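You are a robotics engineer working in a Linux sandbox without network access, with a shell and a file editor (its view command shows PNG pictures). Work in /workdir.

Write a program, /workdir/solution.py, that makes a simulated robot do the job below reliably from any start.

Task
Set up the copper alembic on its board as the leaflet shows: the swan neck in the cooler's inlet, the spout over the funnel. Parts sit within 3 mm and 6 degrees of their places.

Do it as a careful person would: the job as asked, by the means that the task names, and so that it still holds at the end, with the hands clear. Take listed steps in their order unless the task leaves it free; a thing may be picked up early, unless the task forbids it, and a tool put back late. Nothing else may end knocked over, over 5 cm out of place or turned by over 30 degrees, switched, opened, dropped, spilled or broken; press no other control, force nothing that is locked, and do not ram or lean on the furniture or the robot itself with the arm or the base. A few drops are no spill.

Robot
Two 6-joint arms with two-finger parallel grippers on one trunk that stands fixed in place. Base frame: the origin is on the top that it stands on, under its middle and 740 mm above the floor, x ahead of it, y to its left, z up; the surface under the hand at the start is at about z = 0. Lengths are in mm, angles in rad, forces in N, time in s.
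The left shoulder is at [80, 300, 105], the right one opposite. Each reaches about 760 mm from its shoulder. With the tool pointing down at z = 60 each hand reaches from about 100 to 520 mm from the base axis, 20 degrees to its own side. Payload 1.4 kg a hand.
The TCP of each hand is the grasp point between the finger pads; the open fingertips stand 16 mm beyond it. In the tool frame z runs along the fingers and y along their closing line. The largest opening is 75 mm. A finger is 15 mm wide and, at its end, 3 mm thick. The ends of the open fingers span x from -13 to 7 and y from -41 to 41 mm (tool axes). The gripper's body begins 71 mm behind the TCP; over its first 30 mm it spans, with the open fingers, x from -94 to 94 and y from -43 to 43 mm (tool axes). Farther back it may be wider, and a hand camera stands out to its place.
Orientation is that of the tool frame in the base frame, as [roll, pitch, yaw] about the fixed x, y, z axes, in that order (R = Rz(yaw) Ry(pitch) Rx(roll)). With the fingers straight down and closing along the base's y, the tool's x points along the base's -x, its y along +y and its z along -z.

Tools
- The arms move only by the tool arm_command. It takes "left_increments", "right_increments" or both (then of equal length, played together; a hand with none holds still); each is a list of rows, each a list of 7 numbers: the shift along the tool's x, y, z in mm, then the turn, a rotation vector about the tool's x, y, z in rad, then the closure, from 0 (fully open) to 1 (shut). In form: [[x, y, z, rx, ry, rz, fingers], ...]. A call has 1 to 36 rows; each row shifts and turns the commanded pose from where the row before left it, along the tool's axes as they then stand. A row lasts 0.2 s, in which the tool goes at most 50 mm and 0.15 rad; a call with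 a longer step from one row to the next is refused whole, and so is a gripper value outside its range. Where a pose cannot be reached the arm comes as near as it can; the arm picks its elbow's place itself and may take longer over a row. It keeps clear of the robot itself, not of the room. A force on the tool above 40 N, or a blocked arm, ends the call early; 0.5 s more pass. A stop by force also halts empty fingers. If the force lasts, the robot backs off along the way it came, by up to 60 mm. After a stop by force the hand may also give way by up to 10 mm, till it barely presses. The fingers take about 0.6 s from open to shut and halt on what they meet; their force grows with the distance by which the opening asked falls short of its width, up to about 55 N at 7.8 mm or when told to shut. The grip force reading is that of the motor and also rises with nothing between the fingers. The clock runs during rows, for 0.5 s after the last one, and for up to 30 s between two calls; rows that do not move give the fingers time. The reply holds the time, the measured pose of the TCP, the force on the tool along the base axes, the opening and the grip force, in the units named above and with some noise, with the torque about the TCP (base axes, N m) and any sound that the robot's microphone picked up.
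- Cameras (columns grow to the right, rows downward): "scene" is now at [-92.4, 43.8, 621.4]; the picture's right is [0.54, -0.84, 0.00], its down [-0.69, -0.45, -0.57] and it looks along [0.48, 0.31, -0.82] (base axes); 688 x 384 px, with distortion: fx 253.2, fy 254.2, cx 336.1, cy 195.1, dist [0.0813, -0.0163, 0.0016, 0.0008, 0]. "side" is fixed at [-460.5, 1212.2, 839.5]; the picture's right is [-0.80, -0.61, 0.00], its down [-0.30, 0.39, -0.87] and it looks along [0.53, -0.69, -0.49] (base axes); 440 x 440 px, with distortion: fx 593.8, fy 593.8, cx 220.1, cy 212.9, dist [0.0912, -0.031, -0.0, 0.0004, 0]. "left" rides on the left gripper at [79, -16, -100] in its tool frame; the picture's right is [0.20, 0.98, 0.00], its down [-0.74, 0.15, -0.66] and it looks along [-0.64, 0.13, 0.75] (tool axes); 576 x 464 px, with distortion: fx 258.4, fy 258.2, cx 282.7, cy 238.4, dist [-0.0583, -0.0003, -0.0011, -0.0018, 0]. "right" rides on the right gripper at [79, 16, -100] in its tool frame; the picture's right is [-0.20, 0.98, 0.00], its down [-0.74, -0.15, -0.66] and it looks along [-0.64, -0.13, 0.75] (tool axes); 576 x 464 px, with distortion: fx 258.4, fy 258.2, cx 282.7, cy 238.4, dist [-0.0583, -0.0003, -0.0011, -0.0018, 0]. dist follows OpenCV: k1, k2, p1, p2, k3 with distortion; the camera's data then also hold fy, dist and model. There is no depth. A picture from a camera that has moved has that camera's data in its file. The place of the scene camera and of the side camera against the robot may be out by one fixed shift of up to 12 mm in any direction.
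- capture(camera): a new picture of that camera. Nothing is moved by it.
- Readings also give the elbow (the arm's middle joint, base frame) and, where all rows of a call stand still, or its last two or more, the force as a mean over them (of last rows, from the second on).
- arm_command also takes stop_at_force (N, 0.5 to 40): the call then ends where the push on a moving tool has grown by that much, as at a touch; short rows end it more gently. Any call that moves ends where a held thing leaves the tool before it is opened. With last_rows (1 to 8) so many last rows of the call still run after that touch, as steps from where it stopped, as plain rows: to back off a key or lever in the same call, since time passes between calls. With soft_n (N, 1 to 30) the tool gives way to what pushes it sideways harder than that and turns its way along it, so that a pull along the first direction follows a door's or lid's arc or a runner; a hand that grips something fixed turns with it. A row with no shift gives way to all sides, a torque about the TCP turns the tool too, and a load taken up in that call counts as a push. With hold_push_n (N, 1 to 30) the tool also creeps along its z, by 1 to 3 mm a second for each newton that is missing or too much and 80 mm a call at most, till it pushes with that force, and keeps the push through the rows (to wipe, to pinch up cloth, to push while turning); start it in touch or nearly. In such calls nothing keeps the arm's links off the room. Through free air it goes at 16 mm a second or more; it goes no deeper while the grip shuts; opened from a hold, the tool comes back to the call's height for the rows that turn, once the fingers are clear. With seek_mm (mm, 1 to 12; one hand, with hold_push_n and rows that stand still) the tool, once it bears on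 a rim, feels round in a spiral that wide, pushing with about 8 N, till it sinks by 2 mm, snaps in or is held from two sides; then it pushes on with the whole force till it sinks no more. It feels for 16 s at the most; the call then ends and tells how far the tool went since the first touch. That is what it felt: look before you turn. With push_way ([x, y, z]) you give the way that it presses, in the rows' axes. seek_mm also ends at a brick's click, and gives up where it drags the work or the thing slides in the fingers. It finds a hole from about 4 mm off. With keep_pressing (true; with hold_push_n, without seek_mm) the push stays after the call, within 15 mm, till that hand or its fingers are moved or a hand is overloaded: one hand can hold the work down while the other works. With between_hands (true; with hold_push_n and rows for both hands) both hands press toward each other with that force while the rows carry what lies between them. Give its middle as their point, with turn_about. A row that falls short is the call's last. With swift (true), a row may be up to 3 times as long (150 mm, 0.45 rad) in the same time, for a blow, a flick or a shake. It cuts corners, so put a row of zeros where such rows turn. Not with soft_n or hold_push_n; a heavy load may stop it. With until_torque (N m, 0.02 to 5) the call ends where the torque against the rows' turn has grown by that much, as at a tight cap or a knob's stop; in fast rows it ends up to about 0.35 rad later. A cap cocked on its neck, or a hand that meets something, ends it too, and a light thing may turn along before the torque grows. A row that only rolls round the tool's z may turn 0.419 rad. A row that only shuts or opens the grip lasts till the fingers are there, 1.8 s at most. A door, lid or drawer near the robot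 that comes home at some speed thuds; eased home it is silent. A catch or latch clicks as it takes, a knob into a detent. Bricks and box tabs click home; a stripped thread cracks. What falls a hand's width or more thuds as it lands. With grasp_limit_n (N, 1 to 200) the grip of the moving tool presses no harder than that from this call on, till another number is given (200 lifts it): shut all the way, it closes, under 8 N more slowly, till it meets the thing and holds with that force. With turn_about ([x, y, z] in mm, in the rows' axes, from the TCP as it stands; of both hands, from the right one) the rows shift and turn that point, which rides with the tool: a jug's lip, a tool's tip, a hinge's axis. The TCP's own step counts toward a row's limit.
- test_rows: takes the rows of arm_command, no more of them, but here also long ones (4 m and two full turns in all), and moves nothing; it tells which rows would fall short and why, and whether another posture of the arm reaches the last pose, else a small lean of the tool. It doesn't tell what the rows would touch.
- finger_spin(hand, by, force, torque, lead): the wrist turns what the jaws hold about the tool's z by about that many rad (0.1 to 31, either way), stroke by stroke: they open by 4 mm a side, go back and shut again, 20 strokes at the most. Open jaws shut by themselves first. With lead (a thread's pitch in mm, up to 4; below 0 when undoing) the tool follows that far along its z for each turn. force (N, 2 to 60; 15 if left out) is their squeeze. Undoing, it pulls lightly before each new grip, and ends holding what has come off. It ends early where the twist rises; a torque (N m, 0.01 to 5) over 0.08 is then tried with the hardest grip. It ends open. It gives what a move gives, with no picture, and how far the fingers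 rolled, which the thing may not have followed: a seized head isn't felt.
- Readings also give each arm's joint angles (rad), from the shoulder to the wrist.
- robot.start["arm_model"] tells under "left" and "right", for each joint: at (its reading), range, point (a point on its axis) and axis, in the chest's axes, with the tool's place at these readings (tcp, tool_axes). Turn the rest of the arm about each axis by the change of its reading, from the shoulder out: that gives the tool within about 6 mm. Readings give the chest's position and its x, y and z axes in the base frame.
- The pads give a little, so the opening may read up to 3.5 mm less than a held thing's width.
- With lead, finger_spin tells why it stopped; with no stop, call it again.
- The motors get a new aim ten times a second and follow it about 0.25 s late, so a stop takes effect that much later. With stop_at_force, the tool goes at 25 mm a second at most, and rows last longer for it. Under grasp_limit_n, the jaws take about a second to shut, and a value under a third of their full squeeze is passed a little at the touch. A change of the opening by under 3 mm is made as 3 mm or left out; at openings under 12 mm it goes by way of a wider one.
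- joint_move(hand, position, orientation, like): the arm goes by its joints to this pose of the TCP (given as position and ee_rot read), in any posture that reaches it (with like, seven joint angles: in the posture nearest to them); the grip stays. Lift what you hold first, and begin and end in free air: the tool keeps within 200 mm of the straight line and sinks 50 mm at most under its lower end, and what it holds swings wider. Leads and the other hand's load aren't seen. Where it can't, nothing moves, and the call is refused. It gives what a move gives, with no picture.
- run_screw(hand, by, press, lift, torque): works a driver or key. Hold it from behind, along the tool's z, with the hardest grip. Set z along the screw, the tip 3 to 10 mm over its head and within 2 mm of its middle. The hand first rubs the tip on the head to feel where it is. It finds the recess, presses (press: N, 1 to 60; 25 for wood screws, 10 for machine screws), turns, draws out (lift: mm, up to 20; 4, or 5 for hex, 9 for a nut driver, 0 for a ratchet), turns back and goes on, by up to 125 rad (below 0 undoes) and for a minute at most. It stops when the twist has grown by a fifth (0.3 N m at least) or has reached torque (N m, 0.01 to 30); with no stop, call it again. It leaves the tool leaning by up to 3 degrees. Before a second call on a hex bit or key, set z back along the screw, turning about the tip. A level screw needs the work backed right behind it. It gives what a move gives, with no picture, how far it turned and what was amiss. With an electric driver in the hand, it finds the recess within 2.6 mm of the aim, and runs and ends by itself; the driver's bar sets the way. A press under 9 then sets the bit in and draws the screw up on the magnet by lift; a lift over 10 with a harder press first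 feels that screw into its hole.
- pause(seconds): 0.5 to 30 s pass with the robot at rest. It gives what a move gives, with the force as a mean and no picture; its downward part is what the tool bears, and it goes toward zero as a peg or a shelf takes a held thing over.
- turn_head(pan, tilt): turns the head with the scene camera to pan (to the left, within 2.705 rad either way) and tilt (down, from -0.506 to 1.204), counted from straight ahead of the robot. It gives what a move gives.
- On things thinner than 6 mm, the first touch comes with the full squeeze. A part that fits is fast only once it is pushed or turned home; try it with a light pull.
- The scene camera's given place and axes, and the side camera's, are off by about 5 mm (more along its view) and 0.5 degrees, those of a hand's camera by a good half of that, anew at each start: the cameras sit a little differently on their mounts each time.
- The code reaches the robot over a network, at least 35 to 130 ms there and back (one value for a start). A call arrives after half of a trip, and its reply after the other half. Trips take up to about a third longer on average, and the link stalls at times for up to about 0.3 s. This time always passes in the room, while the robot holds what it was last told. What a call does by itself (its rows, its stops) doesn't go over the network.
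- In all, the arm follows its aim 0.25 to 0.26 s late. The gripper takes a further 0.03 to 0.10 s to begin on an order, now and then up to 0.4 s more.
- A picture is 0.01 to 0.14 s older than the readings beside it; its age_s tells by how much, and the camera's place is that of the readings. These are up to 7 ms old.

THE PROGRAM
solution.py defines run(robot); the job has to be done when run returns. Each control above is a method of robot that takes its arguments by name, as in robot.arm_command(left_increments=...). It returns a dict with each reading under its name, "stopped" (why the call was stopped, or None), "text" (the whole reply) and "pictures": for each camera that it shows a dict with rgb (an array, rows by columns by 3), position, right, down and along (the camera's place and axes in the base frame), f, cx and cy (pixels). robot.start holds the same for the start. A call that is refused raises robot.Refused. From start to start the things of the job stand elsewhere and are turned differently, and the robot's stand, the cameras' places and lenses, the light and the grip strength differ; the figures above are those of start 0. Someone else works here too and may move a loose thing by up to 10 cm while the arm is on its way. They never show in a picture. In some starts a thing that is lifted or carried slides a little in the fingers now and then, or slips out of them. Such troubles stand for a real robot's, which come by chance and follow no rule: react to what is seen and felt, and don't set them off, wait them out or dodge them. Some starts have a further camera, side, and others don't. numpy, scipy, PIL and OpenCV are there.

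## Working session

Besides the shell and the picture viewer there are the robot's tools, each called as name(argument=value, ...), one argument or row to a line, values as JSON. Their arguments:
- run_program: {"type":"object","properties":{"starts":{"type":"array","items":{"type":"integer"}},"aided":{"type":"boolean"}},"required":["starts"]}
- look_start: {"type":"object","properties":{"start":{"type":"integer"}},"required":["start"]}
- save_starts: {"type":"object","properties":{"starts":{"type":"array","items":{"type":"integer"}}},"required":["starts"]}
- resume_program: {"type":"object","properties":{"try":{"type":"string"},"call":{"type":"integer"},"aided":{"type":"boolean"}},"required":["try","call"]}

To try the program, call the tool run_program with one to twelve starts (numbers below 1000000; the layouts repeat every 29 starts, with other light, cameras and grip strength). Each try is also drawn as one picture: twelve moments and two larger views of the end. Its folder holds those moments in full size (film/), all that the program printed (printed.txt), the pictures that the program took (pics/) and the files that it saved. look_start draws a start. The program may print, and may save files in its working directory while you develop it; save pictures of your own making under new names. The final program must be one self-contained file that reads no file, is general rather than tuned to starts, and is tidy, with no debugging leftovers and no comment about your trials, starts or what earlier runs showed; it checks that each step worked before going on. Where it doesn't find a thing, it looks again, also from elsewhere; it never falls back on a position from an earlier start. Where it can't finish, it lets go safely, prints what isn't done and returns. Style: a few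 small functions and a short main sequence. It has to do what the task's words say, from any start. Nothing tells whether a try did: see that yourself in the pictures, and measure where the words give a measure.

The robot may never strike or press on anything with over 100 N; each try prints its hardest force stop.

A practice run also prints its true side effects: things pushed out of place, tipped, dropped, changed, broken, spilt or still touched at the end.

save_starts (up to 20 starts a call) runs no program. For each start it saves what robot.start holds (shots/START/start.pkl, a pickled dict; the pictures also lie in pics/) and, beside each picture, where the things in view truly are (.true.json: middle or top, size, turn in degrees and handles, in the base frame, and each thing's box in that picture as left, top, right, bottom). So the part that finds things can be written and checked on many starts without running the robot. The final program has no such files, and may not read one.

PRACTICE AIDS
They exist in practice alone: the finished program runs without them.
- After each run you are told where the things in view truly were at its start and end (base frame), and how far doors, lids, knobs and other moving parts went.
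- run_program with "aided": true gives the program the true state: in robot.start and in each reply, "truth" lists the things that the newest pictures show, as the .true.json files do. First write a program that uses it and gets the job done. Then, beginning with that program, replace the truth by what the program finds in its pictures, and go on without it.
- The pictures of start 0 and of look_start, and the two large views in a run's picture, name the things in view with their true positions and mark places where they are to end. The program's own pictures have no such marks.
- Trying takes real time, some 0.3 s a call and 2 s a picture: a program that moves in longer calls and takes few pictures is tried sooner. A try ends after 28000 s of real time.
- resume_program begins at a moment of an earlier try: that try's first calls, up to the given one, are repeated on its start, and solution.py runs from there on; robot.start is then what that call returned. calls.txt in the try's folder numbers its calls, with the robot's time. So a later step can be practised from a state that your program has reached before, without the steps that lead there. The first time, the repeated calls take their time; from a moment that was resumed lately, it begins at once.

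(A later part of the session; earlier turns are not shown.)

```bash
cd /workdir; cat src/01_math.py src/02_shapes.py src/03_parts.py src/04_kin.py
```

```text
"""Assembles the copper alembic on its board.

The arms are calibrated against the board by their hand cameras, every part is found and followed by fitting
its shape to the edges in the pictures, and each is steered into its seat by sight, in the leaflet's order.
Lengths are in mm and angles in rad; poses are 4 x 4 matrices.
"""
from contextlib import contextmanager, suppress
from dataclasses import dataclass, field, replace
from functools import cache, cached_property
from itertools import islice, product

import cv2
import numpy as np
from scipy.linalg import block_diag
from scipy.ndimage import map_coordinates, minimum_filter
from scipy.spatial import ConvexHull
from scipy.spatial.transform import Rotation

RANDOM = np.random.default_rng(0)


class Trouble(Exception):
    """A step that did not work."""


# ---------------------------------------------------------------- poses

def norm(v):
    return np.linalg.norm(v, axis=-1)


def unit(v):
    return v / (norm(v)[..., None] + 1e-12)


def wrap(angle, period=2 * np.pi):
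    return (angle + period / 2) % period - period / 2


def pose(rotation=np.eye(3), position=(0, 0, 0)):
    T = np.eye(4)
    T[:3, :3], T[:3, 3] = rotation, position
    return T


def shift(x=0., y=0., z=0.):
    return pose(position=(x, y, z))


def spin(axis, angle):
    """The turn about 'x', 'y' or 'z'; an array of angles gives an array of poses."""
    j, k = {'x': (1, 2), 'y': (2, 0), 'z': (0, 1)}[axis]
    T = np.tile(np.eye(4), np.shape(angle) + (1, 1))
    T[..., j, j] = T[..., k, k] = np.cos(angle)
    T[..., k, j], T[..., j, k] = np.sin(angle), -np.sin(angle)
    return T


def inv(T):
    return np.linalg.inv(T)


def apply(T, points):
    return np.asarray(points) @ np.swapaxes(T[..., :3, :3], -1, -2) + (T[:3, 3] if T.ndim == 2 else T[..., None, :3, 3])


def to_pose(twist):
    return pose(Rotation.from_rotvec(twist[3:]).as_matrix(), twist[:3])


def to_twist(T):
    return np.r_[T[:3, 3], Rotation.from_matrix(T[:3, :3]).as_rotvec()]


def adjoint(T):
    A = block_diag(T[:3, :3], T[:3, :3])
    A[:3, 3:] = np.cross(T[:3, 3], T[:3, :3].T).T
    return A


def heading(T):
    return np.arctan2(T[1, 0], T[0, 0])


def lean(T):
    return np.arccos(np.clip(T[..., 2, 2], -1, 1))


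def between(A, B, count):
    """Poses on the straight way from A to B, without A."""
    twist = to_twist(inv(A) @ B)
    return np.array([A @ to_pose(twist * k / count) for k in range(1, count + 1)])


# ---------------------------------------------------------------- shapes
# A shape gives the signed distance of points from it, points on its skin, sets of points whose convex hulls
# cover it, and the edges that an eye sees on it. Its tone names the colours that it may show; a shape of the
# table's tone is only an obstacle.

POINT, TANGENT, OUTWARD, RIM, LABEL, WEIGHT, SHAPE = slice(0, 3), slice(3, 6), slice(6, 9), 9, 10, 11, 12


def spread(a, b, step):
    count = max(1, round(norm(b - a) / step))
    return a + np.outer((np.arange(count) + .5) / count, b - a)


def spokes(radius, step):
    angle = np.linspace(0, 2 * np.pi, max(8, int(2 * np.pi * radius / step)), endpoint=False)
    return np.c_[np.cos(angle), np.sin(angle), 0 * angle]


def line_distance(points, line):
    start, run = line[:-1], np.diff(line, axis=0)
    offset = points[..., None, :] - start
    share = np.clip((offset * run).sum(-1) / (run * run).sum(-1), 0, 1)
    return norm(offset - share[..., None] * run).min(-1)


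def straight_edge(a, b, outward, rim, label, eye, step):
    tangent = unit(b - a)
    seen = max(norm(np.cross(tangent, unit(eye - a))), .05)
    points = spread(a, b, step / seen)
    rest = np.r_[tangent, outward, rim, label, min(1, norm(b - a) * seen / step)]
    return np.c_[points, np.tile(rest, (len(points), 1))]


def round_edge(points, spoke, outward, rim, label):
    ones = np.ones(len(points))
    return np.c_[points, spoke[:, [1, 0, 2]] * (-1, 1, 0), outward, rim * ones, label * ones, ones]


class Lathe:
    """A solid of revolution about z. Its profile of (r, z) runs outwards along the bottom, up, and back."""

    def __init__(self, tone, profile):
        self.tone, self.profile = tone, np.array(profile, float)
        self.normals = unit(np.diff(self.profile, axis=0))[:, ::-1] * (1, -1)
        self.low, self.high = np.array([0, self.profile[:, 1].min() - 4]), self.profile.max(0) + 4

    @cached_property
    def table(self):
        grid = np.stack(np.meshgrid(*[np.arange(a, b + 1, .5) for a, b in zip(self.low, self.high)], indexing='ij'), -1)
        r, z, inside = grid[..., 0], grid[..., 1] + 1e-6, False
        for a, b in zip(self.profile, np.roll(self.profile, -1, 0)):
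            if a[1] != b[1]:
                inside ^= ((a[1] > z) != (b[1] > z)) & (r < a[0] + (z - a[1]) * (b[0] - a[0]) / (b[1] - a[1]))
        return line_distance(grid, self.profile) * np.where(inside, -1, 1)

    def distance(self, points):
        flat = np.stack([np.hypot(points[..., 0], points[..., 1]), points[..., 2]], -1)
        near = np.clip(flat, self.low, self.high)
        inner = map_coordinates(self.table, np.moveaxis((near - self.low) * 2, -1, 0), order=1)
        outer = norm(flat - near)
        return np.where(outer > 0, np.maximum(outer + 4, np.hypot(inner, outer)), inner)

    def skin(self, step):
        along = np.r_[0, np.cumsum(norm(np.diff(self.profile, axis=0)))]
        marks = np.arange(step / 2, along[-1], step)
        rings = zip(*[np.interp(marks, along, column) for column in self.profile.T])
        return np.vstack([spokes(r, step) * r + (0, 0, z) for r, z in rings])

    def hulls(self):
        return [np.vstack([spokes(r, r / 3 + 1) * r + (0, 0, z) for r, z in self.profile])]

    def edges(self, eye, step):
        found = []
        for i, (r, z) in enumerate(self.profile[1:-1]):
            spoke, (m, n) = spokes(r, step), self.normals[i:i + 2]
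            points, below, above = spoke * r + (0, 0, z), spoke * m[0] + (0, 0, m[1]), spoke * n[0] + (0, 0, n[1])
            front = [((eye - points) * normal).sum(1) > 0 for normal in (below, above)]
            rim = (front[0] != front[1]) & (m[0] * n[1] > m[1] * n[0])
            crease = front[0] & front[1] & (m @ n < .8)
            found.append(round_edge(points, spoke, unit(below + above), rim, 2 * i + 1)[rim | crease])
        for i, (a, b, n) in enumerate(zip(self.profile, self.profile[1:], self.normals)):
            cosine = (a[0] - n[1] * (eye[2] - a[1]) / n[0]) / (norm(eye[:2]) + 1e-6) if n[0] > .05 else 1
            for sign in (1, -1) if abs(cosine) < 1 else ():
                angle = np.arctan2(eye[1], eye[0]) + sign * np.arccos(cosine)
                lifted = [np.array([r * np.cos(angle), r * np.sin(angle), z]) for r, z in (a, b, n)]
                found.append(straight_edge(*lifted, 1, 2 * i, eye, step))
        return np.vstack(found)


class Pipe:
    """A round rod along a line of points."""

    def __init__(self, tone, radius, line):
        self.tone, self.radius, self.line = tone, radius, np.array(line, float)

    def distance(self, points):
        return line_distance(points, self.line) - self.radius

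    def skin(self, step):
        middle = np.vstack([spread(a, b, step) for a, b in zip(self.line, self.line[1:])] + [self.line[-1:]])
        return np.vstack([middle + side * self.radius for side in np.r_[np.eye(3)[:2], -np.eye(3)[:2]]])

    def hulls(self):
        ball = unit(np.array(box(*[(-1, 0, 1)] * 3))) * self.radius
        return [np.linspace(a + ball, b + ball, 5).reshape(-1, 3) for a, b in zip(self.line, self.line[1:])]

    def edges(self, eye, step):
        found = []
        for i, (a, b) in enumerate(zip(self.line, self.line[1:])):
            tangent = unit(b - a)
            toward = eye - a - (eye - a) @ tangent * tangent
            cosine = min(1, self.radius / norm(toward))
            for sign in (1, -1):
                n = cosine * unit(toward) + sign * np.sqrt(1 - cosine ** 2) * np.cross(tangent, unit(toward))
                found.append(straight_edge(a + self.radius * n, b + self.radius * n, n, 1, i, eye, step))
        return np.vstack(found)


class Block:
    """The convex hull of some corners, with round holes (x, y, radius, depth) in its top."""

    def __init__(self, tone, corners, holes=()):
        hull = ConvexHull(corners)
        self.tone, self.holes, self.corners, self.top = tone, holes, hull.points, hull.points[:, 2].max()
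        self.planes, normal = np.unique(hull.equations.round(6), axis=0), hull.equations[:, :3]
        self.lines = [(*hull.points[np.delete(hull.simplices[i], k)], normal[i], normal[j])
                      for i, neighbours in enumerate(hull.neighbors) for k, j in enumerate(neighbours)
                      if i < j and normal[i] @ normal[j] < .999]

    def distance(self, points):
        distance = (points @ self.planes[:, :3].T + self.planes[:, 3]).max(-1)
        for x, y, radius, depth in self.holes:
            distance = np.maximum(distance, np.minimum(radius - norm(points[..., :2] - (x, y)), points[..., 2] - self.top + depth))
        return distance

    def skin(self, step):
        low, high = self.corners.min(0), self.corners.max(0)
        grid = np.stack(np.meshgrid(*[np.linspace(a, b, int((b - a) / step) + 2) for a, b in zip(low, high)]), -1).reshape(-1, 3)
        heights = grid @ self.planes[:, :3].T + self.planes[:, 3]
        points = grid - heights.max(1, keepdims=True) * self.planes[heights.argmax(1), :3]
        return points[(np.abs(heights.max(1)) < step / 2) & (np.abs(self.distance(points)) < .5)]

    def hulls(self):
        return [np.vstack([np.linspace(a, b, 5) for a, b, _, _ in self.lines])]

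    def edges(self, eye, step):
        found = [np.zeros((0, SHAPE))]
        for i, (a, b, m, n) in enumerate(self.lines):
            fronts = int((eye - a) @ m > 0) + int((eye - a) @ n > 0)
            if fronts:
                found.append(straight_edge(a, b, unit(m + n), fronts == 1, i, eye, 1.5 * step))
        for i, (x, y, radius, _) in enumerate(self.holes if eye[2] > self.top else ()):
            spoke = spokes(radius, step)
            found.append(round_edge(spoke * radius + (x, y, self.top), spoke, unit((0, 0, 1) - spoke), 0, 100 + i))
        return np.vstack(found)


def box(xs, ys, zs):
    return [(x, y, z) for x in xs for y in ys for z in zs]


class Body:
    """Shapes that move together."""

    def __init__(self, *shapes):
        self.shapes = shapes

    @cached_property
    def bounds(self):
        points = np.vstack([shape.corners if isinstance(shape, Block) else shape.skin(2) for shape in self.shapes])
        return points.min(0) - 1, points.max(0) + 1

    @cached_property
    def middle(self):
        return sum(self.bounds) / 2

    @cached_property
    def radius(self):
        return norm(self.bounds[1] - self.middle)

    @cached_property
    def skin(self):
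        return np.vstack([shape.skin(9) for shape in self.shapes])

    @cached_property
    def details(self):
        """What is not round about it."""
        return Body(*[shape for shape in self.shapes if not isinstance(shape, Lathe)])

    def distance(self, points, within=50):
        """Signed distances, exact only up to `within`."""
        distance = norm(points - np.clip(points, *self.bounds))
        near = distance <= within
        if near.any():
            distance[near] = np.min([shape.distance(points[near]) for shape in self.shapes], axis=0)
        return distance

    def edges(self, eye, step):
        found = {i: shape.edges(eye, step) for i, shape in enumerate(self.shapes) if shape.tone != 'table'}
        return np.vstack([np.c_[edges, np.full(len(edges), i)] for i, edges in found.items()])


# ---------------------------------------------------------------- the things of the job

@dataclass(frozen=True)
class Grip:
    """Where the pads meet a part: their middle in its frame, the width there, and the opening to come with."""
    y: float
    z: float
    width: float
    opening: float = 75.
    merit: float = 1.
    roll: float = 0.                # the closing line's angle to the level


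@dataclass(eq=False)
class Kind:
    """What is known of a thing beforehand."""
    body: Body
    symmetry: int = 1               # how many turns about the upright look the same; 0 if it is round
    support: str = None             # the thing on which it is to sit,
    seat: tuple = None              # where on that,
    depth: float = 0.               # and how deep it enters there
    grips: tuple = ()
    squeeze: float = 40.
    holds: tuple = ()               # further grips for when it has fallen over
    stances: tuple = (shift(),)     # the poses in which it can rest on the table
    feet: tuple = ((0, 0, 0),)      # the points that have to meet their places
    home: tuple = None              # the rest in which it is kept, and its pose there
    facing: bool = False            # whether it always faces the robot
    stray: float = 600.             # how far to the side of the board it is looked for
    twins: int = 1                  # how many turns only its details tell apart
    mirrors: bool = False           # whether it mirrors the table, so that its edges are faint

    @cached_property
    def fallen(self):
        """The poses in which it comes to rest on its side or head."""
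        skin = np.vstack([shape.skin(2) for shape in self.body.shapes])
        poses = spin('y', np.radians(np.c_[0:181:1.5])) @ self.turns(120 // (self.symmetry or 1))
        lowest = (poses[..., 2, :3] @ skin[ConvexHull(skin).vertices].T).min(-1)
        height = poses[..., 2, :3] @ skin.mean(0) - lowest
        stable = height == minimum_filter(height, 11, mode=('nearest', 'wrap'))
        stable[:15], stable[-1, 1:] = False, False
        return tuple(shift(z=-z) @ T for z, T in zip(lowest[stable], poses[stable]))

    def turns(self, count):
        """So many turns about its axis that its symmetry tells apart."""
        return spin('z', np.arange(count) * 2 * np.pi / count / self.symmetry if self.symmetry else np.zeros(1))


def turned(tone, *numbers):
    return Lathe(tone, np.reshape(numbers, (-1, 2)))


BOARD_TOP = 23.
ANY = 'blue brass copper dark grey wood'
LEGS = [(42 * np.cos(angle), 42 * np.sin(angle)) for angle in np.radians([30, 150, 270])]
HOLES = [(-70, 20, 26, 8), (75, 20, 12.3, 14), (75, -37, 21, 8)] + [(x - 70, y + 20, 4.2, 12) for x, y in LEGS]
STEPS = [Block('table', box((x - 8, x + 8), ys, (0, z))) for x in (0, 65)
         for ys, z in (((-93, -57), 160), ((-57, -7), 122), ((-7, 43), 84), ((43, 93), 46))]
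PEGS = [Pipe('table', 3, [(x, y, z), (x, y, z + 21)]) for x in (0, 65) for y, z in ((-75, 160), (-32, 122))]
PHIALS = [Pipe(ANY, radius, [(x, y, low), (x, y, high)]) for x in (-185, -123, -61) for y in (0, 60, 120, 180)
          for radius, low, high in ((13.7, 3, 46), (9.8, 60, 74))]
TRAY = Block('copper wood', box((-203, 13), (230, 522), (0, 20.5)))
CARD = [(x + thickness, y, z) for x, z in ((-96, 0), (39, 265)) for thickness in (0, 3) for y in (-210, 210)]

KINDS = {
    'board': Kind(Body(Block('wood', box((-135, 135), (-75, 75), (0, BOARD_TOP)), HOLES)), twins=2),
    'leaflet': Kind(Body(Block('grey', CARD)), facing=True, stray=250),
    'other kit': Kind(Body(*STEPS, *PEGS, *PHIALS, TRAY, Block('table', np.add(CARD, (170, 370, 0)))), facing=True, stray=750),
    'helmet rest': Kind(Body(Block('wood', box((-80, 80), (-33, 33), (0, 40)))), 2),
    'glass rest': Kind(Body(Block('wood', box((-55, 55), (-25, 25), (0, 40)))), 2),
    'burner': Kind(
        Body(turned('grey', 0, 0, 24.9, 0, 24.9, 26.1, 21.4, 31.6, 18.3, 33.6, 8.9, 36.3, 8.9, 42.2, 3.1, 44.7, 3.1, 50.5, 1.9, 52.2, 0, 52.2)),
        0, 'board', (-70, 20, 15), 8, (Grip(0, 28, 50, 70), Grip(0, 28, 50, 61, .5), Grip(0, 52, 18, 32, .25)),
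        holds=(Grip(0, 14, 50, 70),), mirrors=True),
    'tripod': Kind(
        Body(turned('dark', 33.2, 76, 33.2, 72.2, 46.8, 72.2, 46.8, 80, 33.2, 80, 33.2, 76),
             *[Pipe('dark grey', 3.3, [(x, y, 2), (x, y, 72)]) for x, y in LEGS]),
        3, 'board', (-70, 20, 11), 12, (Grip(39, 77, 16, 42), Grip(-39, 77, 16, 42)), 60,
        (Grip(41, 76, 8, 36, .6, np.pi / 2), Grip(-42, 35, 6.6, 36, .4)), feet=[(x, y, 0) for x, y in LEGS], twins=24),
    'pot': Kind(
        Body(turned('copper', 0, 0, 28, 0, 31.4, 3.1, 31.4, 8.1, 41.8, 8.1, 45.5, 14, 49.1, 24, 50.4, 30, 50.2, 36, 49.2, 42, 47.7, 48,
                    44.8, 53, 41.6, 58, 36.1, 64.6, 27.8, 70.2, 27.8, 91.8, 25.5, 91.8, 25.5, 10, 0, 10)),
        0, 'tripod', (0, 0, 72), 8, (Grip(0, 90, 55),), holds=(Grip(0, 82, 55), Grip(0, 0, 63, merit=.5))),
    'sieve': Kind(
        Body(turned('brass', 0, 0, 20.8, 0, 23.6, 3, 23.6, 16, 27.5, 16, 27.5, 19, 2.9, 19, 2.9, 30, 6.8, 30, 6.8, 41, 5.4, 42, 0, 42)),
        0, 'pot', (0, 0, 76), 16, (Grip(0, 39.5, 14, 44),), holds=(Grip(0, 14, 55, merit=.6),)),
    'column': Kind(
        Body(turned('copper', 23.2, 40, 23.2, 12, 29, 12, 29, 0, 32.4, 0, 32.4, 16, 25.9, 22, 25.9, 62.2, 23.2, 62.2, 23.2, 40)),
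        0, 'pot', (0, 0, 83), 12, (Grip(0, 50, 52),), holds=(Grip(0, 36, 52), Grip(0, 10, 65, merit=.5))),
    'pillar': Kind(
        Body(turned('wood copper brass', 0, 0, 10.3, 0, 11.7, 1.5, 11.7, 14.5, 15.8, 14.5, 15.8, 22.6, 10.9, 33.4, 12.8, 58, 11, 83.7, 16, 92, 16, 104, 0, 104),
             turned('brass', 0, 103.5, 7.9, 103.5, 7.9, 114.5, 6.4, 116, 0, 116)),
        0, 'board', (75, 20, 9), 14, (Grip(0, 102, 32, 62),), holds=(Grip(0, 58, 25, 55),), home=('helmet rest', shift(55, 0, 26))),
    'bottle': Kind(
        Body(turned('blue dark', 0, 0, 19.8, 0, 19.8, 37.2, 8.9, 49.3, 8.9, 59.7, 6.1, 59.7, 6.1, 30, 0, 30)),
        0, 'board', (75, -37, 15), 8, (Grip(0, 32, 40, 68),), holds=(Grip(0, 18, 40, 68),)),
    'funnel': Kind(
        Body(turned('grey', 0, 0, 2.3, 0, 4.1, 1.6, 4.1, 20.5, 9, 20.5, 9, 23.7, 19.2, 36.7, 19.2, 44.2, 17.2, 44.2, 17.2, 37, 2, 23.5, 0, 23.5)),
        0, 'bottle', (0, 0, 40), 20, (Grip(0, 44, 38, 64),), 20, (Grip(0, 39, 38, 64), Grip(0, 6, 8.2, 36, .6)), (),
        home=('glass rest', shift(30, 0, 20))),
    'cooler': Kind(
        Body(turned('copper', 0, 0, 29.4, 0, 29.4, 80.2, 26.4, 80.2, 26.4, 14, 0, 14),
             turned('brass', 0, 82.4, 9, 82.4, 9, 100.3, 7, 100.3, 7, 85, 0, 85),
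             Pipe('brass', 2.5, [(0, -28, 28.5), (0, -54.5, 24.5), (0, -57.3, 20), (0, -57.3, 10)])),
        1, 'pillar', (0, 0, 104), 12, (Grip(0, 64, 58),), holds=(Grip(0, 40, 58),), twins=60),
    'helmet': Kind(
        Body(turned('copper', 0, 0, 20, 0, 22, 2.2, 22, 14.5, 28.1, 14.5, 28.1, 30.3, 26.5, 38.6, 21.1, 45.6, 15.3, 51.6, 10.4, 54.3,
                    10.4, 66, 6.8, 66, 6.8, 10, 0, 10),
             Pipe('copper wood', 3.8, [(20, 0, 35.5), (41, 0, 54.6), (49, 0, 59.9), (58, 0, 60.2), (131, 0, 38.8), (139, 0, 34.7),
                                  (143.9, 0, 27), (145.3, 0, 21.6), (145.3, 0, -11)])),
        1, 'column', (0, 0, 48), 14, (Grip(0, 33, 57), Grip(0, 70, 21, 44)), holds=(Grip(0, 24, 57), Grip(0, 61, 21, 44, .6)),
        stances=(shift(z=2.2) @ spin('y', -.1), shift(z=22) @ spin('y', .06)),
        feet=[(0, 0, 0), (145, 0, -13)], home=('helmet rest', shift(-45, 0, 26) @ spin('z', .436))),
    'thermometer': Kind(
        Body(turned('grey', 0, 45, 3.7, 45, 3.7, 97, 2, 100, 0, 100),
             turned('copper', 0, 0, 1.6, 0, 2.9, 1, 2.9, 20, 4.9, 20, 6.2, 21.3, 6.2, 32, 8.9, 32, 8.9, 46, 0, 46)),
        0, 'helmet', (0, 0, 34), 32, (Grip(0, 51, 18, 44), Grip(0, 68, 7.4, 40), Grip(0, 92, 7.4, 36, .3)), 15,
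        (Grip(0, 40, 18, 44),), (), home=('glass rest', shift(30, 0, 8))),
}
ORDER = ('burner', 'tripod', 'pot', 'sieve', 'column', 'pillar', 'bottle', 'funnel', 'cooler', 'helmet', 'thermometer')
# ---------------------------------------------------------------- the robot's build

SIDE = {'left': 1, 'right': -1}
LOWEST = np.array([-2.583, -1.535, .48, -1.535, .035, -2.059])
HIGHEST = np.array([3.019, 2.059, 3.054, 1.535, 3.106, 2.059])
PARKED = np.array([0, -.7, 1.7, .5, np.pi / 2, 0])
UPPER_ARM, FOREARM, FOREARM_BEND, WRIST, HAND, HAND_OFFSET = 264., 245., 60., 74., 166.3, 44.
OPENING = 75.


def links(hand, q):
    """The frames of the six links, the tool last, for joint angles of any leading shape."""
    side, q = SIDE[hand], np.moveaxis(np.asarray(q), -1, 0)
    frames = [shift(60, 300 * side, 105) @ spin('z', -side * q[0])]
    for step in (shift(x=20) @ spin('y', q[1]), shift(z=UPPER_ARM) @ spin('y', q[2]),
                 shift(-FOREARM_BEND, 0, FOREARM) @ spin('y', q[3]),
                 shift(z=WRIST) @ spin('x', side * (np.pi / 2 - q[4])),
                 spin('z', -side * q[5]) @ shift(HAND_OFFSET, 0, HAND)):
        frames.append(frames[-1] @ step)
    return np.array(frames)


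def joint_angles(hand, T):
    """The joint angles for tool poses of any leading shape; the elbow is straight, and so out of range, where they are too far."""
    side = SIDE[hand]
    x, y, z = np.moveaxis((T @ (-HAND_OFFSET, 0, -HAND, 1))[..., :3] - (60, 300 * side, 105), -1, 0)
    yaw = np.arctan2(y, x)
    R = spin('z', -yaw) @ T
    pitch = (np.arctan2(R[..., 0, 2], R[..., 2, 2]) + 1) % (2 * np.pi) - 1
    swing = -np.arcsin(np.clip(R[..., 1, 2], -1, 1))
    R = spin('x', -swing) @ spin('y', -pitch) @ R
    out, up = np.hypot(x, y) - 20 - WRIST * np.sin(pitch), z - WRIST * np.cos(pitch)
    length = np.hypot(FOREARM, FOREARM_BEND)
    cosine = (out ** 2 + up ** 2 - UPPER_ARM ** 2 - length ** 2) / (2 * UPPER_ARM * length)
    bend = np.arccos(np.clip(cosine, -1, 1))
    shoulder = np.arctan2(out, up) - np.arctan2(length * np.sin(bend), UPPER_ARM + length * np.cos(bend))
    elbow = bend + np.arctan2(FOREARM_BEND, FOREARM)
    return np.stack([-side * yaw, shoulder, elbow, pitch - shoulder - elbow, np.pi / 2 - side * swing,
                     -side * np.arctan2(R[..., 1, 0], R[..., 0, 0])], -1)


def slack(q):
    """How far the joints are from their ends, and the wrist from the first joint's axis, where the arm cannot steer."""
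    upper, fore, wrist = np.moveaxis(np.cumsum(q[..., 1:4], -1), -1, 0)
    radius = 20 + UPPER_ARM * np.sin(upper) + FOREARM * np.sin(fore) - FOREARM_BEND * np.cos(fore) + WRIST * np.sin(wrist)
    return np.minimum(np.minimum(q - LOWEST, HIGHEST - q).min(-1), (radius - 20) / 300)


def aim(azimuth, tilt):
    """The tool's turn with its fingers tilted from straight down toward the azimuth, closing level."""
    return spin('z', azimuth) @ spin('y', np.pi - tilt)


def weight_torques(hand, frames):
    """The arm's own weight as torques on joints 2 to 5, in N m."""
    masses = [(1, (0, 0, 130), 1.5), (2, (-50, 0, 120), 1.), (3, (0, 0, 60), .8), (5, (-44, 0, -110), .8)]
    axes = [frames[1][..., :3, 1], frames[2][..., :3, 1], frames[3][..., :3, 1], -SIDE[hand] * frames[4][..., :3, 0]]
    torques = np.zeros(frames.shape[1:-2] + (4,))
    for link, centre, mass in masses:
        for j, axis in enumerate(axes[:link]):
            arm = (frames[link] @ (*centre, 1))[..., :3] - frames[j + 1][..., :3, 3]
            torques[..., j] += .00981 * mass * (arm[..., 0] * axis[..., 1] - arm[..., 1] * axis[..., 0])
    return torques


@cache
def fingers(width):
    """Both fingers at this opening, from cross sections (z, near x, far x, thickness, gap)."""
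    sections = [(14.2, 7.5, -4.7, 2.5, 0), (-12.6, 8, -27.4, 6.8, .6), (-52, 8.2, -63.5, 23, 2.5)]
    blocks = []
    for side in (1, -1):
        cuts = [[(x, side * (width / 2 + y), z) for x, y in ((near, gap), (near, thick), (far, gap), (.7 * far + .3 * near, gap + 2.5))]
                for z, near, far, thick, gap in sections]
        blocks += [Block('dark', cuts[0] + cuts[1]), Block('dark', cuts[1] + cuts[2])]
    return Body(*blocks)


PALM = Body(Block('dark', box((-96, 12), (-64, 64), (-90, -52))))


@cache
def hand_body(hand):
    """The hand behind its fingers, with the stick that carries the camera."""
    y = -16 * SIDE[hand]
    return Body(*PALM.shapes, Pipe('dark', 36, [(-44, 0, -170), (-44, 0, -100)]), Pipe('dark', 9, [(-20, 0, -122), (65, y, -114)]),
                Pipe('dark', 20, [(78, y, -112), (86, y, -112)]))


def beads(a, b, radius, step):
    a, b = np.array(a, float), np.array(b, float)
    points = np.linspace(a, b, int(norm(b - a) / step) + 2)
    return np.c_[points, np.full(len(points), radius)]


ARM_BALLS = {1: beads((0, 0, 110), (0, 0, 264), 46, 50),
             2: np.vstack([beads((-60, 0, 0), (-60, 0, 245), 42, 45)]),
             3: np.array([(-62, 0, 74, 44), (0, 0, 74, 40)], float)}


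@cache
def hand_balls(hand, width):
    """Balls (x, y, z, radius) in the tool's frame that cover the hand and its camera."""
    balls = [beads((-44, 0, -170), (-44, 0, -100), 34, 25), beads((-20, 0, -122), (65, -16 * SIDE[hand], -114), 9, 15),
             [(82, -16 * SIDE[hand], -112, 22)]]
    balls += [beads((x, -36, -78), (x, 36, -78), 18, 18) for x in (-80, -56, -32, -8)]
    for side in (1, -1):
        y = side * width / 2
        balls += [beads((x, y + side * 1.5, 13), (x2, y + side * 4, -12), 2, 4) for x, x2 in ((6, 6), (1, -10), (-3.5, -25))]
        balls += [beads((x, y + side * 4.5, -16), (x2, y + side * 13, -54), 4.5, 7) for x, x2 in ((4, 4), (-12, -30), (-26, -60))]
        balls += [beads((2, y + side * 11, -30), (2, y + side * 21, -54), 5, 8), beads((0, y + side * 14, -64), (-84, y + side * 14, -64), 12, 14)]
    return np.vstack(balls)


FOOT = Body(Block('dark', box((-38, 38), (-102, 102), (0, 8))), Lathe('dark', [(0, 0), (45, 0), (45, 60), (62, 70), (62, 150), (0, 150)]))
POST = Body(Lathe('dark', [(0, 0), (60, 0), (60, 50), (48, 60), (48, 120), (0, 120)]), Pipe('dark', 28, [(0, 0, 80), (-160, 0, 400), (-120, 0, 640)]))
TRUNK = [(POST, shift()), (FOOT, shift(60, 300)), (FOOT, shift(60, -300))]
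```

```bash
cd /workdir; cat src/07_arm.py src/08_bench.py
```

```text
# ---------------------------------------------------------------- moving an arm

MARGIN, STANDOFF, RETREAT, PARTING = 24., 45., 26., 16.


class Blocked(Trouble):
    """The arm was stopped."""


class NoWay(Trouble):
    """There is no free way for the arm."""


def gaps(points, radii, obstacles, table=0.):
    """The least gap between each row of balls and the table or the (body, pose) pairs, up to 40."""
    gap = np.minimum(points[..., 2] - radii - table, 40)
    reach = np.broadcast_to(radii, gap.shape)
    for body, T in obstacles:
        near = norm(points - apply(T, body.middle)) - reach < body.radius + 40
        if near.any():
            gap[near] = np.minimum(gap[near], body.distance(apply(inv(T), points[near]), 40 + radii.max()) - reach[near])
    return gap.min(-1)


class Arm:
    """Poses are true poses of the tool over the table, as far as the estimate knows them; q are joint readings."""

    def __init__(self, bench, hand):
        self.bench, self.hand, self.tool = bench, hand, Tool(bench.estimate, hand)
        mount = inv(self.reading) @ Picture(bench.robot.start['pictures'][hand]).given
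        self.camera = Place(bench.estimate, self.tool, mount, [3] * 3 + [.005] * 3)
        self.closure, self.load, self.grip, self.shunned = 0., None, None, []

    @property
    def reading(self):
        turn = Rotation.from_euler('xyz', self.bench.readings[self.hand + '_ee_rot'])
        return pose(turn.as_matrix(), self.bench.readings[self.hand + '_position'])

    @property
    def q(self):
        return joint_angles(self.hand, self.reading)

    @property
    def pose(self):
        return self.tool.frames(self.q)[5]

    @property
    def width(self):
        return float(self.bench.readings[self.hand + '_width'])

    def bearing(self, point):
        return np.arctan2(point[1] - 300 * SIDE[self.hand], point[0] - 60)

    def play(self, start, poses, **options):
        """Steps the command through poses given as they read, counted from `start`."""
        rows = [[*to_twist(inv(A) @ B).tolist(), self.closure] for A, B in zip([start, *poses], poses)]
        for i in range(0, len(rows), 36):
            self.bench.order('arm_command', **{self.hand + '_increments': rows[i:i + 36]}, **options)
            if self.bench.readings['stopped']:
                raise Blocked(self.bench.readings['stopped'])

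    def as_read(self, T):
        q = self.tool.readings(T)
        if slack(q) < -.02:
            raise NoWay('out of reach')
        return links(self.hand, q)[5]

    def make_sure_of(self, T):
        """Raises unless the robot says that it can go straight to a pose."""
        row = [*to_twist(inv(self.reading) @ self.as_read(T)).tolist(), self.closure]
        if 'fall short' in self.bench.robot.test_rows(**{self.hand + '_increments': [row]})['text']:
            raise NoWay('the arm cannot take that pose')

    @contextmanager
    def trying(self, T):
        """Shuns the postures near this pose from now on, if what is tried there goes wrong."""
        self.shunned.append(self.tool.readings(T))
        yield
        self.shunned.pop()

    def glide(self, T, step=10., gain=1.):
        """Goes straight to a pose, or this share of the way."""
        start = self.reading
        way = to_twist(inv(start) @ self.as_read(T)) * gain
        self.play(start, between(start, start @ to_pose(way), 1 + int(max(norm(way[:3]) / step, norm(way[3:]) / .06))))

    def settle(self, T, tolerance, points):
        """Corrects the joints' friction until these points of the tool are where T has them, or something holds it back."""
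        strain = np.zeros(3)
        for _ in range(12):
            before = apply(self.pose, points)
            error = apply(T, points) - before
            miss = norm(error * (1, 1, .5)).max()
            if norm(strain) > 6 or (miss < tolerance and norm(to_twist(inv(self.pose) @ T)[3:]) < .015):
                return
            gain = 1 if miss > 6 else .7
            self.glide(T, 6, gain)
            strain += (gain * error + before - apply(self.pose, points)).mean(0)

    def over(self, T):
        """Joint readings well above a pose; the tool leans if the wrist cannot keep it as it is."""
        q = self.tool.readings(np.array([shift(z=height) @ T for height in (25, 15, 5, 0)]))
        q[:, 3] = np.clip(q[:, 3], q[:, 3] - .12, HIGHEST[3] - .04)
        return q[np.argmax(slack(q) > .03)]

    def set_fingers(self, width, **options):
        self.closure = float(np.clip(1 - width / OPENING, 0, 1))
        self.play(np.eye(4), [np.eye(4)] * 3, **options)

    def release(self):
        """Opens the fingers a little and draws them back."""
        self.set_fingers(min(OPENING, self.width + PARTING))
        self.load = None
        self.glide(self.pose @ shift(z=-RETREAT), 6)

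    def balls(self, q, width):
        """The centres and radii of balls that cover the arm, and of those that cover the hand."""
        frames, hand = self.tool.frames(q), hand_balls(self.hand, round(width))
        arm = np.concatenate([apply(frames[link], balls[:, :3]) for link, balls in ARM_BALLS.items()], -2)
        return (arm, np.concatenate([balls[:, 3] for balls in ARM_BALLS.values()])), (apply(frames[5], hand[:, :3]), hand[:, 3])

    def clearance(self, q, obstacles, width=None, load=None):
        """The least gap at each row of joint readings; a load is a (body, pose in the hand) pair."""
        arm, hand = self.balls(q, self.width if width is None else width)
        gap = np.minimum(gaps(*arm, obstacles + TRUNK[:1]), gaps(*hand, obstacles + TRUNK, self.bench.floor))
        if load:
            points = apply(self.tool.frames(q)[5] @ load[1], load[0].skin)
            gap = np.minimum(gap, gaps(points, np.zeros(1), obstacles + TRUNK))
        return gap

    def bodies(self, q, width=None):
        """The arm at these joint readings as (body, pose) pairs."""
        frames, width = self.tool.frames(q), round(width or self.width)
        line = [frames[1][:3, 3], frames[2][:3, 3], apply(frames[2], (-62, 0, 0)), frames[3][:3, 3], frames[4][:3, 3]]
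        wrist = [apply(frames[3], (-62, 0, 74)), frames[4][:3, 3]]
        return [(Body(Pipe('dark', 50, line), Pipe('dark', 64, line[1:3]), Pipe('dark', 44, wrist)), shift()),
                (hand_body(self.hand), frames[5]), (fingers(width), frames[5])]

    def route(self, goal):
        """Joint readings between which the way is straight and free."""
        start, obstacles = self.q, self.bench.obstacles(self, self.load)
        load = self.load and (self.load.body, self.load.place.local())
        ends = np.array([start, goal])
        room = self.clearance(ends, obstacles, load=load)

        def upright(q):
            return (self.tool.frames(q)[5] @ load[1])[:, 2, 2] if load else np.ones(len(q))

        def free(a, b):
            q = np.linspace(a, b, 2 + int(np.abs(b - a).max() / .03))
            needed = np.minimum(MARGIN, (room - 3 + 50 * norm((q[:, None] - ends)[..., :3])).min(1))
            return (slack(q).min() > min(.1, slack(ends).min() - .01) and upright(q).min() > upright(ends).min() - .2
                    and (self.clearance(q, obstacles, load=load) > needed).all())

        return shortened(connection(start, goal, free), free)

    def travel(self, goal):
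        """Goes to joint readings by a free way."""
        way = self.route(goal)
        for a, b in zip(way, way[1:]):
            fine = links(self.hand, np.linspace(a, b, 21))[5]
            steps = np.array([to_twist(inv(A) @ B) for A, B in zip(fine, fine[1:])]) * 20
            count = 2 + int(max(norm(steps[:, :3]).max() / 36, norm(steps[:, 3:]).max() / .11))
            share = np.r_[.25, 1:count, count - .25, count] / count
            self.play(self.reading, links(self.hand, a + np.outer(share, b - a))[5])
            if norm(self.reading[:3, 3] - fine[-1, :3, 3]) > 2 * MARGIN:
                raise Blocked('the arm fell short')


def connection(start, goal, free):
    """Grows a tree of free ways from either end until they meet."""
    if free(start, goal):
        return [start, goal]
    trees = [[start]], [[goal]]
    for attempt in range(1200):
        if attempt % 2:
            smaller = min(trees, key=len)
            middle, reach = smaller[RANDOM.integers(len(smaller))][-1], .25
        else:
            middle, reach = start + np.clip(RANDOM.uniform(-.3, 1.3), 0, 1) * (goal - start), min(.6, .15 + attempt / 200)
        via = middle + (RANDOM.normal(size=6) - (0, .8, .5, -.8, 0, 0)) * RANDOM.uniform(.03, reach)
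        if not free(via, via):
            continue
        nearest = [sorted(tree, key=lambda way: norm(way[-1] - via))[:3] for tree in trees]
        ways = [next((way for way in near if free(way[-1], via)), None) for near in nearest]
        if all(ways):
            return ways[0] + [via] + ways[1][::-1]
        for tree, way in zip(trees, ways):
            tree += [way + [via]] if way else []
    raise NoWay('no free way')


def shortened(way, free):
    for i in range(len(way) - 2, 0, -1):
        if free(way[i - 1], way[i + 1]):
            del way[i]
    return way
# ---------------------------------------------------------------- what is known of the things, and looking at them

STANDING = np.array([1, 1, .001, .0002, .0002, .012])
SEATED = np.array([.7, .7, .5, .008, .008, .02])
HELD = np.array([.8, .5, .8, .012, .025, .012])
SLIDING = np.array([2, .4, 2, .01, .04, .01])
CONVINCING = .36


class Missing(Trouble):
    """A thing is not where it was last seen."""

    def __init__(self, thing):
        super().__init__(f'the {thing.name} is not seen')
        self.thing = thing


class Thing:
    """Something on the table. Its place is on the table, on another thing or in a hand, or None while it is not known."""

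    def __init__(self, name):
        self.name, self.kind, self.body = name, KINDS[name], KINDS[name].body
        self.place = self.wander = self.pivot = self.origin = None
        self.alarms, self.dropped = 0, False

    def chain(self, state):
        return state[self].chain(state)

    def put(self, estimate, parent, T, doubt, wander, pivot=np.eye(4)):
        """Gives it a new place; `wander` is how far it may shift there between two looks."""
        self.place, self.wander, self.pivot = Place(estimate, parent, T, doubt, pivot), wander, pivot


@dataclass
class Shot:
    """A picture, its camera and moment, and the robot as (body, pose in the camera's frame) pairs."""
    picture: Picture
    camera: Place
    moment: Moment
    robot: list

    @property
    def pose(self):
        return self.camera.chain(self.moment.state)[0]


class Bench:
    def __init__(self, robot):
        self.robot, self.readings, self.estimate = robot, dict(robot.start), Estimate()
        self.things, self.floor = {name: Thing(name) for name in KINDS}, 0.
        self.arms = [Arm(self, hand) for hand in SIDE]
        head = Head(self.estimate, None, np.eye(4), [7] * 3 + [1e-4] * 3)
        self.camera, self.moment = Place(self.estimate, head, np.eye(4), [4, 4, 7] + [.008] * 3), None

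    def order(self, control, **arguments):
        try:
            self.readings, self.moment = getattr(self.robot, control)(**arguments), None
        except self.robot.Refused as refusal:
            raise Blocked(str(refusal)) from refusal

    def known(self):
        return [thing for thing in self.things.values() if thing.place]

    def other(self, arm):
        return self.arms[arm is self.arms[0]]

    def holder(self, thing):
        return next((arm for arm in self.arms if arm.load is thing), None)

    def state(self):
        return {arm.hand: arm.q for arm in self.arms} | {thing: thing.place for thing in self.known()}

    def pose(self, thing):
        return thing.chain(self.state())[0]

    def bodies(self, *left_out):
        state = self.state()
        return [(thing.body, thing.chain(state)[0]) for thing in self.known() if thing not in left_out]

    def obstacles(self, arm, *left_out):
        return self.bodies(*left_out) + self.other(arm).bodies(self.other(arm).q)

    def robot_from(self, camera, arm=None):
        """The robot as it hides things from a camera at this pose, the scene camera or an arm's."""
        own = [(body, inv(arm.camera.local())) for body in (fingers(round(arm.width, 1)), PALM)] if arm else []
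        rest = TRUNK + [part for other in self.arms if other is not arm for part in other.bodies(other.q)]
        return own + [(body, inv(camera) @ T) for body, T in rest if arm or body is not POST]

    def shoot(self, arm=None):
        name, camera = (arm.hand, arm.camera) if arm else ('scene', self.camera)
        picture = Picture(self.robot.capture(camera=name)['pictures'][name])
        if not self.moment:
            self.moment = Moment(self.state())
            self.estimate.moments.append(self.moment)
            self.estimate.solve()
        self.moment.state.update(self.state() if arm else self.state() | {'head': picture.given})
        return Shot(picture, camera, self.moment, self.robot_from(camera.chain(self.moment.state)[0], arm))

    def hiding(self, shot, *left_out):
        """What may hide a thing in a shot, as (body, pose in the camera's frame) pairs."""
        back = inv(shot.pose)
        return shot.robot + [(body, back @ T) for body, T in self.bodies(*left_out)]

    def learn_mount(self, arm, shot):
        """Finds how the camera sits on the hand from the outlines of the open fingers."""
        def usable(edges):
            return (edges[:, RIM] > 0) & (edges[:, 2] > -35) & (np.abs(edges[:, TANGENT][:, 2]) > .3)

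        expected, slope = shot.moment.relative(arm.camera, arm.tool)
        match = track(shot.picture, fingers(OPENING), expected, slope @ self.estimate.covariance @ slope.T, usable=usable)
        if match.quality > .5:
            shot.moment.sightings.append((arm.camera, arm.tool, match.T, tempered(match, fingers(OPENING)) / 4))
            self.estimate.solve()

    def match(self, shot, thing, slip=1):
        """A thing's fit to a shot, with the pose at which it was expected there and that pose's covariance."""
        expected, slope = shot.moment.relative(shot.camera, thing)
        covariance = slope @ self.estimate.covariance @ slope.T
        swing = adjoint(expected @ thing.pivot) * thing.wander * slip
        return track(shot.picture, thing.body, expected, 2 * covariance + swing @ swing.T, self.hiding(shot, thing)), expected, covariance

    def bears_out(self, shot, thing, match):
        """Whether a fit shows that the thing is there; for a thing with faint edges its colour counts too."""
        return match.quality > CONVINCING or (thing.kind.mirrors and match.quality > .15
                                              and Colours(shot, self.hiding(shot, thing)).share(thing.body, match.T) > .55)

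    def loosen(self, shot, thing, slip, turn=np.eye(4)):
        """Forgets how exactly a thing that has shifted sat on its parent."""
        thing.put(self.estimate, thing.place.parent, thing.place.local() @ turn, 2 * slip * thing.wander, thing.wander, inv(turn) @ thing.pivot)
        shot.moment.state[thing] = thing.place

    def follow_turn(self, shots, thing):
        """Notices if a part has turned about its own axis, which its round outline does not show."""
        turns, scores = spin('z', np.linspace(-.45, .45, 19)), np.zeros(19)
        for shot in shots:
            (match, expected, _), hiding = self.match(shot, thing, 3), self.hiding(shot, thing)
            seen = match.T @ spin('z', heading(inv(match.T) @ expected))
            scores += [detail_evidence(shot.picture, thing.body, seen @ turn, hiding) for turn in turns]
        if scores.max() > max(*scores[8:11], 0) * 1.3 + 6:
            self.loosen(shots[0], thing, 3, turns[scores.argmax()])

    def sight(self, shot, thing, slip=1):
        """Takes a thing's fit to a shot into the estimate; False if it is not there, None if it is not in view."""
        match, expected, covariance = self.match(shot, thing, slip)
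        if self.holder(thing) and match.count >= 25 and match.quality < .55:
            wider = self.match(shot, thing, 5)[0]
            match, slip = (wider, 5) if wider.quality > match.quality + .1 else (match, slip)
        if match.count < 25 or not self.bears_out(shot, thing, match):
            return None if match.count < 25 else False
        information = tempered(match, thing.body) / (1 if match.quality > CONVINCING else 16)
        surprise = to_twist(match.T @ inv(expected))
        if surprise @ np.linalg.solve(np.eye(6) + information @ covariance, information) @ surprise > 25:
            self.loosen(shot, thing, slip)
        shot.moment.sightings.append((shot.camera, thing, match.T, information))
        self.estimate.solve()
        return True

    def look(self, arms, things):
        """Looks at things, most closely at the last, with these arms' cameras; raises if one that they should show is not there."""
        shots = [self.shoot(arm) for arm in arms]
        for thing in things:
            if thing is things[-1] and thing.kind.twins > 2:
                self.follow_turn(shots, thing)
            for slip in (1, 5):
                seen = [self.sight(shot, thing, slip) for shot in shots]
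                if any(seen) or False not in seen:
                    break
            else:
                raise Missing(thing)

    def head_shot(self, pan):
        self.order('turn_head', pan=float(pan), tilt=.9)
        return self.shoot()

    def review(self, point):
        """Turns the scene camera toward a point; raises if a loose thing on the table is not at its place."""
        shot = self.head_shot(np.arctan2(point[1], point[0] + 400))
        for thing in self.known():
            if not (thing.place.parent or thing.kind.facing or thing.alarms > 1):
                match = self.match(shot, thing)[0]
                if match.count > 22 and not self.bears_out(shot, thing, match):
                    thing.alarms += 1
                    raise Missing(thing)

    def view(self, arm, points, reach, unlike=(), ignored=(), expected=()):
        """Brings an arm's camera to where it sees these points well, from a direction unlike the given ones.
        Ignored things hide nothing; expected (body, pose) pairs count as if they were there."""
        count, middle, mount = 4000, points.mean(0), arm.camera.local()
        turns = aim(arm.bearing(middle) + RANDOM.uniform(-1.4, 1.4, count), RANDOM.uniform(-.2, 1.7, count)) @ spin('z', RANDOM.uniform(-2, 2, count))
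        distance = reach * RANDOM.uniform(1, 1.5, count) ** 2
        rays = unit(RANDOM.uniform((-.4, -.55, 1), (.4, -.25, 1), (count, 3))) * distance[:, None]
        poses = shift(*middle) @ turns
        poses[:, :3, 3] = np.einsum('nij,nj->ni', poses[:, :3], np.c_[-apply(mount, rays), np.ones(count)])
        q, cameras = arm.tool.readings(poses), poses @ mount
        ways = unit(cameras[:, :3, 3] - middle)
        novelty = np.min([np.sqrt(1 - (ways @ way) ** 2) for way in unlike] + [np.ones(count)], axis=0)
        merit = (slack(q) > .12) * (poses[:, 0, 3] > 40) * novelty * np.sqrt(reach / distance) * np.clip(ways[:, 2] + .5, 0, 1)
        usable = np.argsort(-merit)[:min(400, np.count_nonzero(merit))]
        usable = usable[arm.clearance(q[usable], self.obstacles(arm, arm.load) + list(expected)) > 32][:40]

        def rating(i):
            hiding = self.robot_from(cameras[i], arm) + [(body, inv(cameras[i]) @ T) for body, T in self.bodies(*ignored) + list(expected)]
            return merit[i] * unhidden(apply(inv(cameras[i]), points), hiding, 3).mean() ** 2

        for best in sorted(usable, key=rating, reverse=True)[:3]:
            with suppress(NoWay):
                return arm.travel(q[best])
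        raise NoWay('no place from which to look')
```

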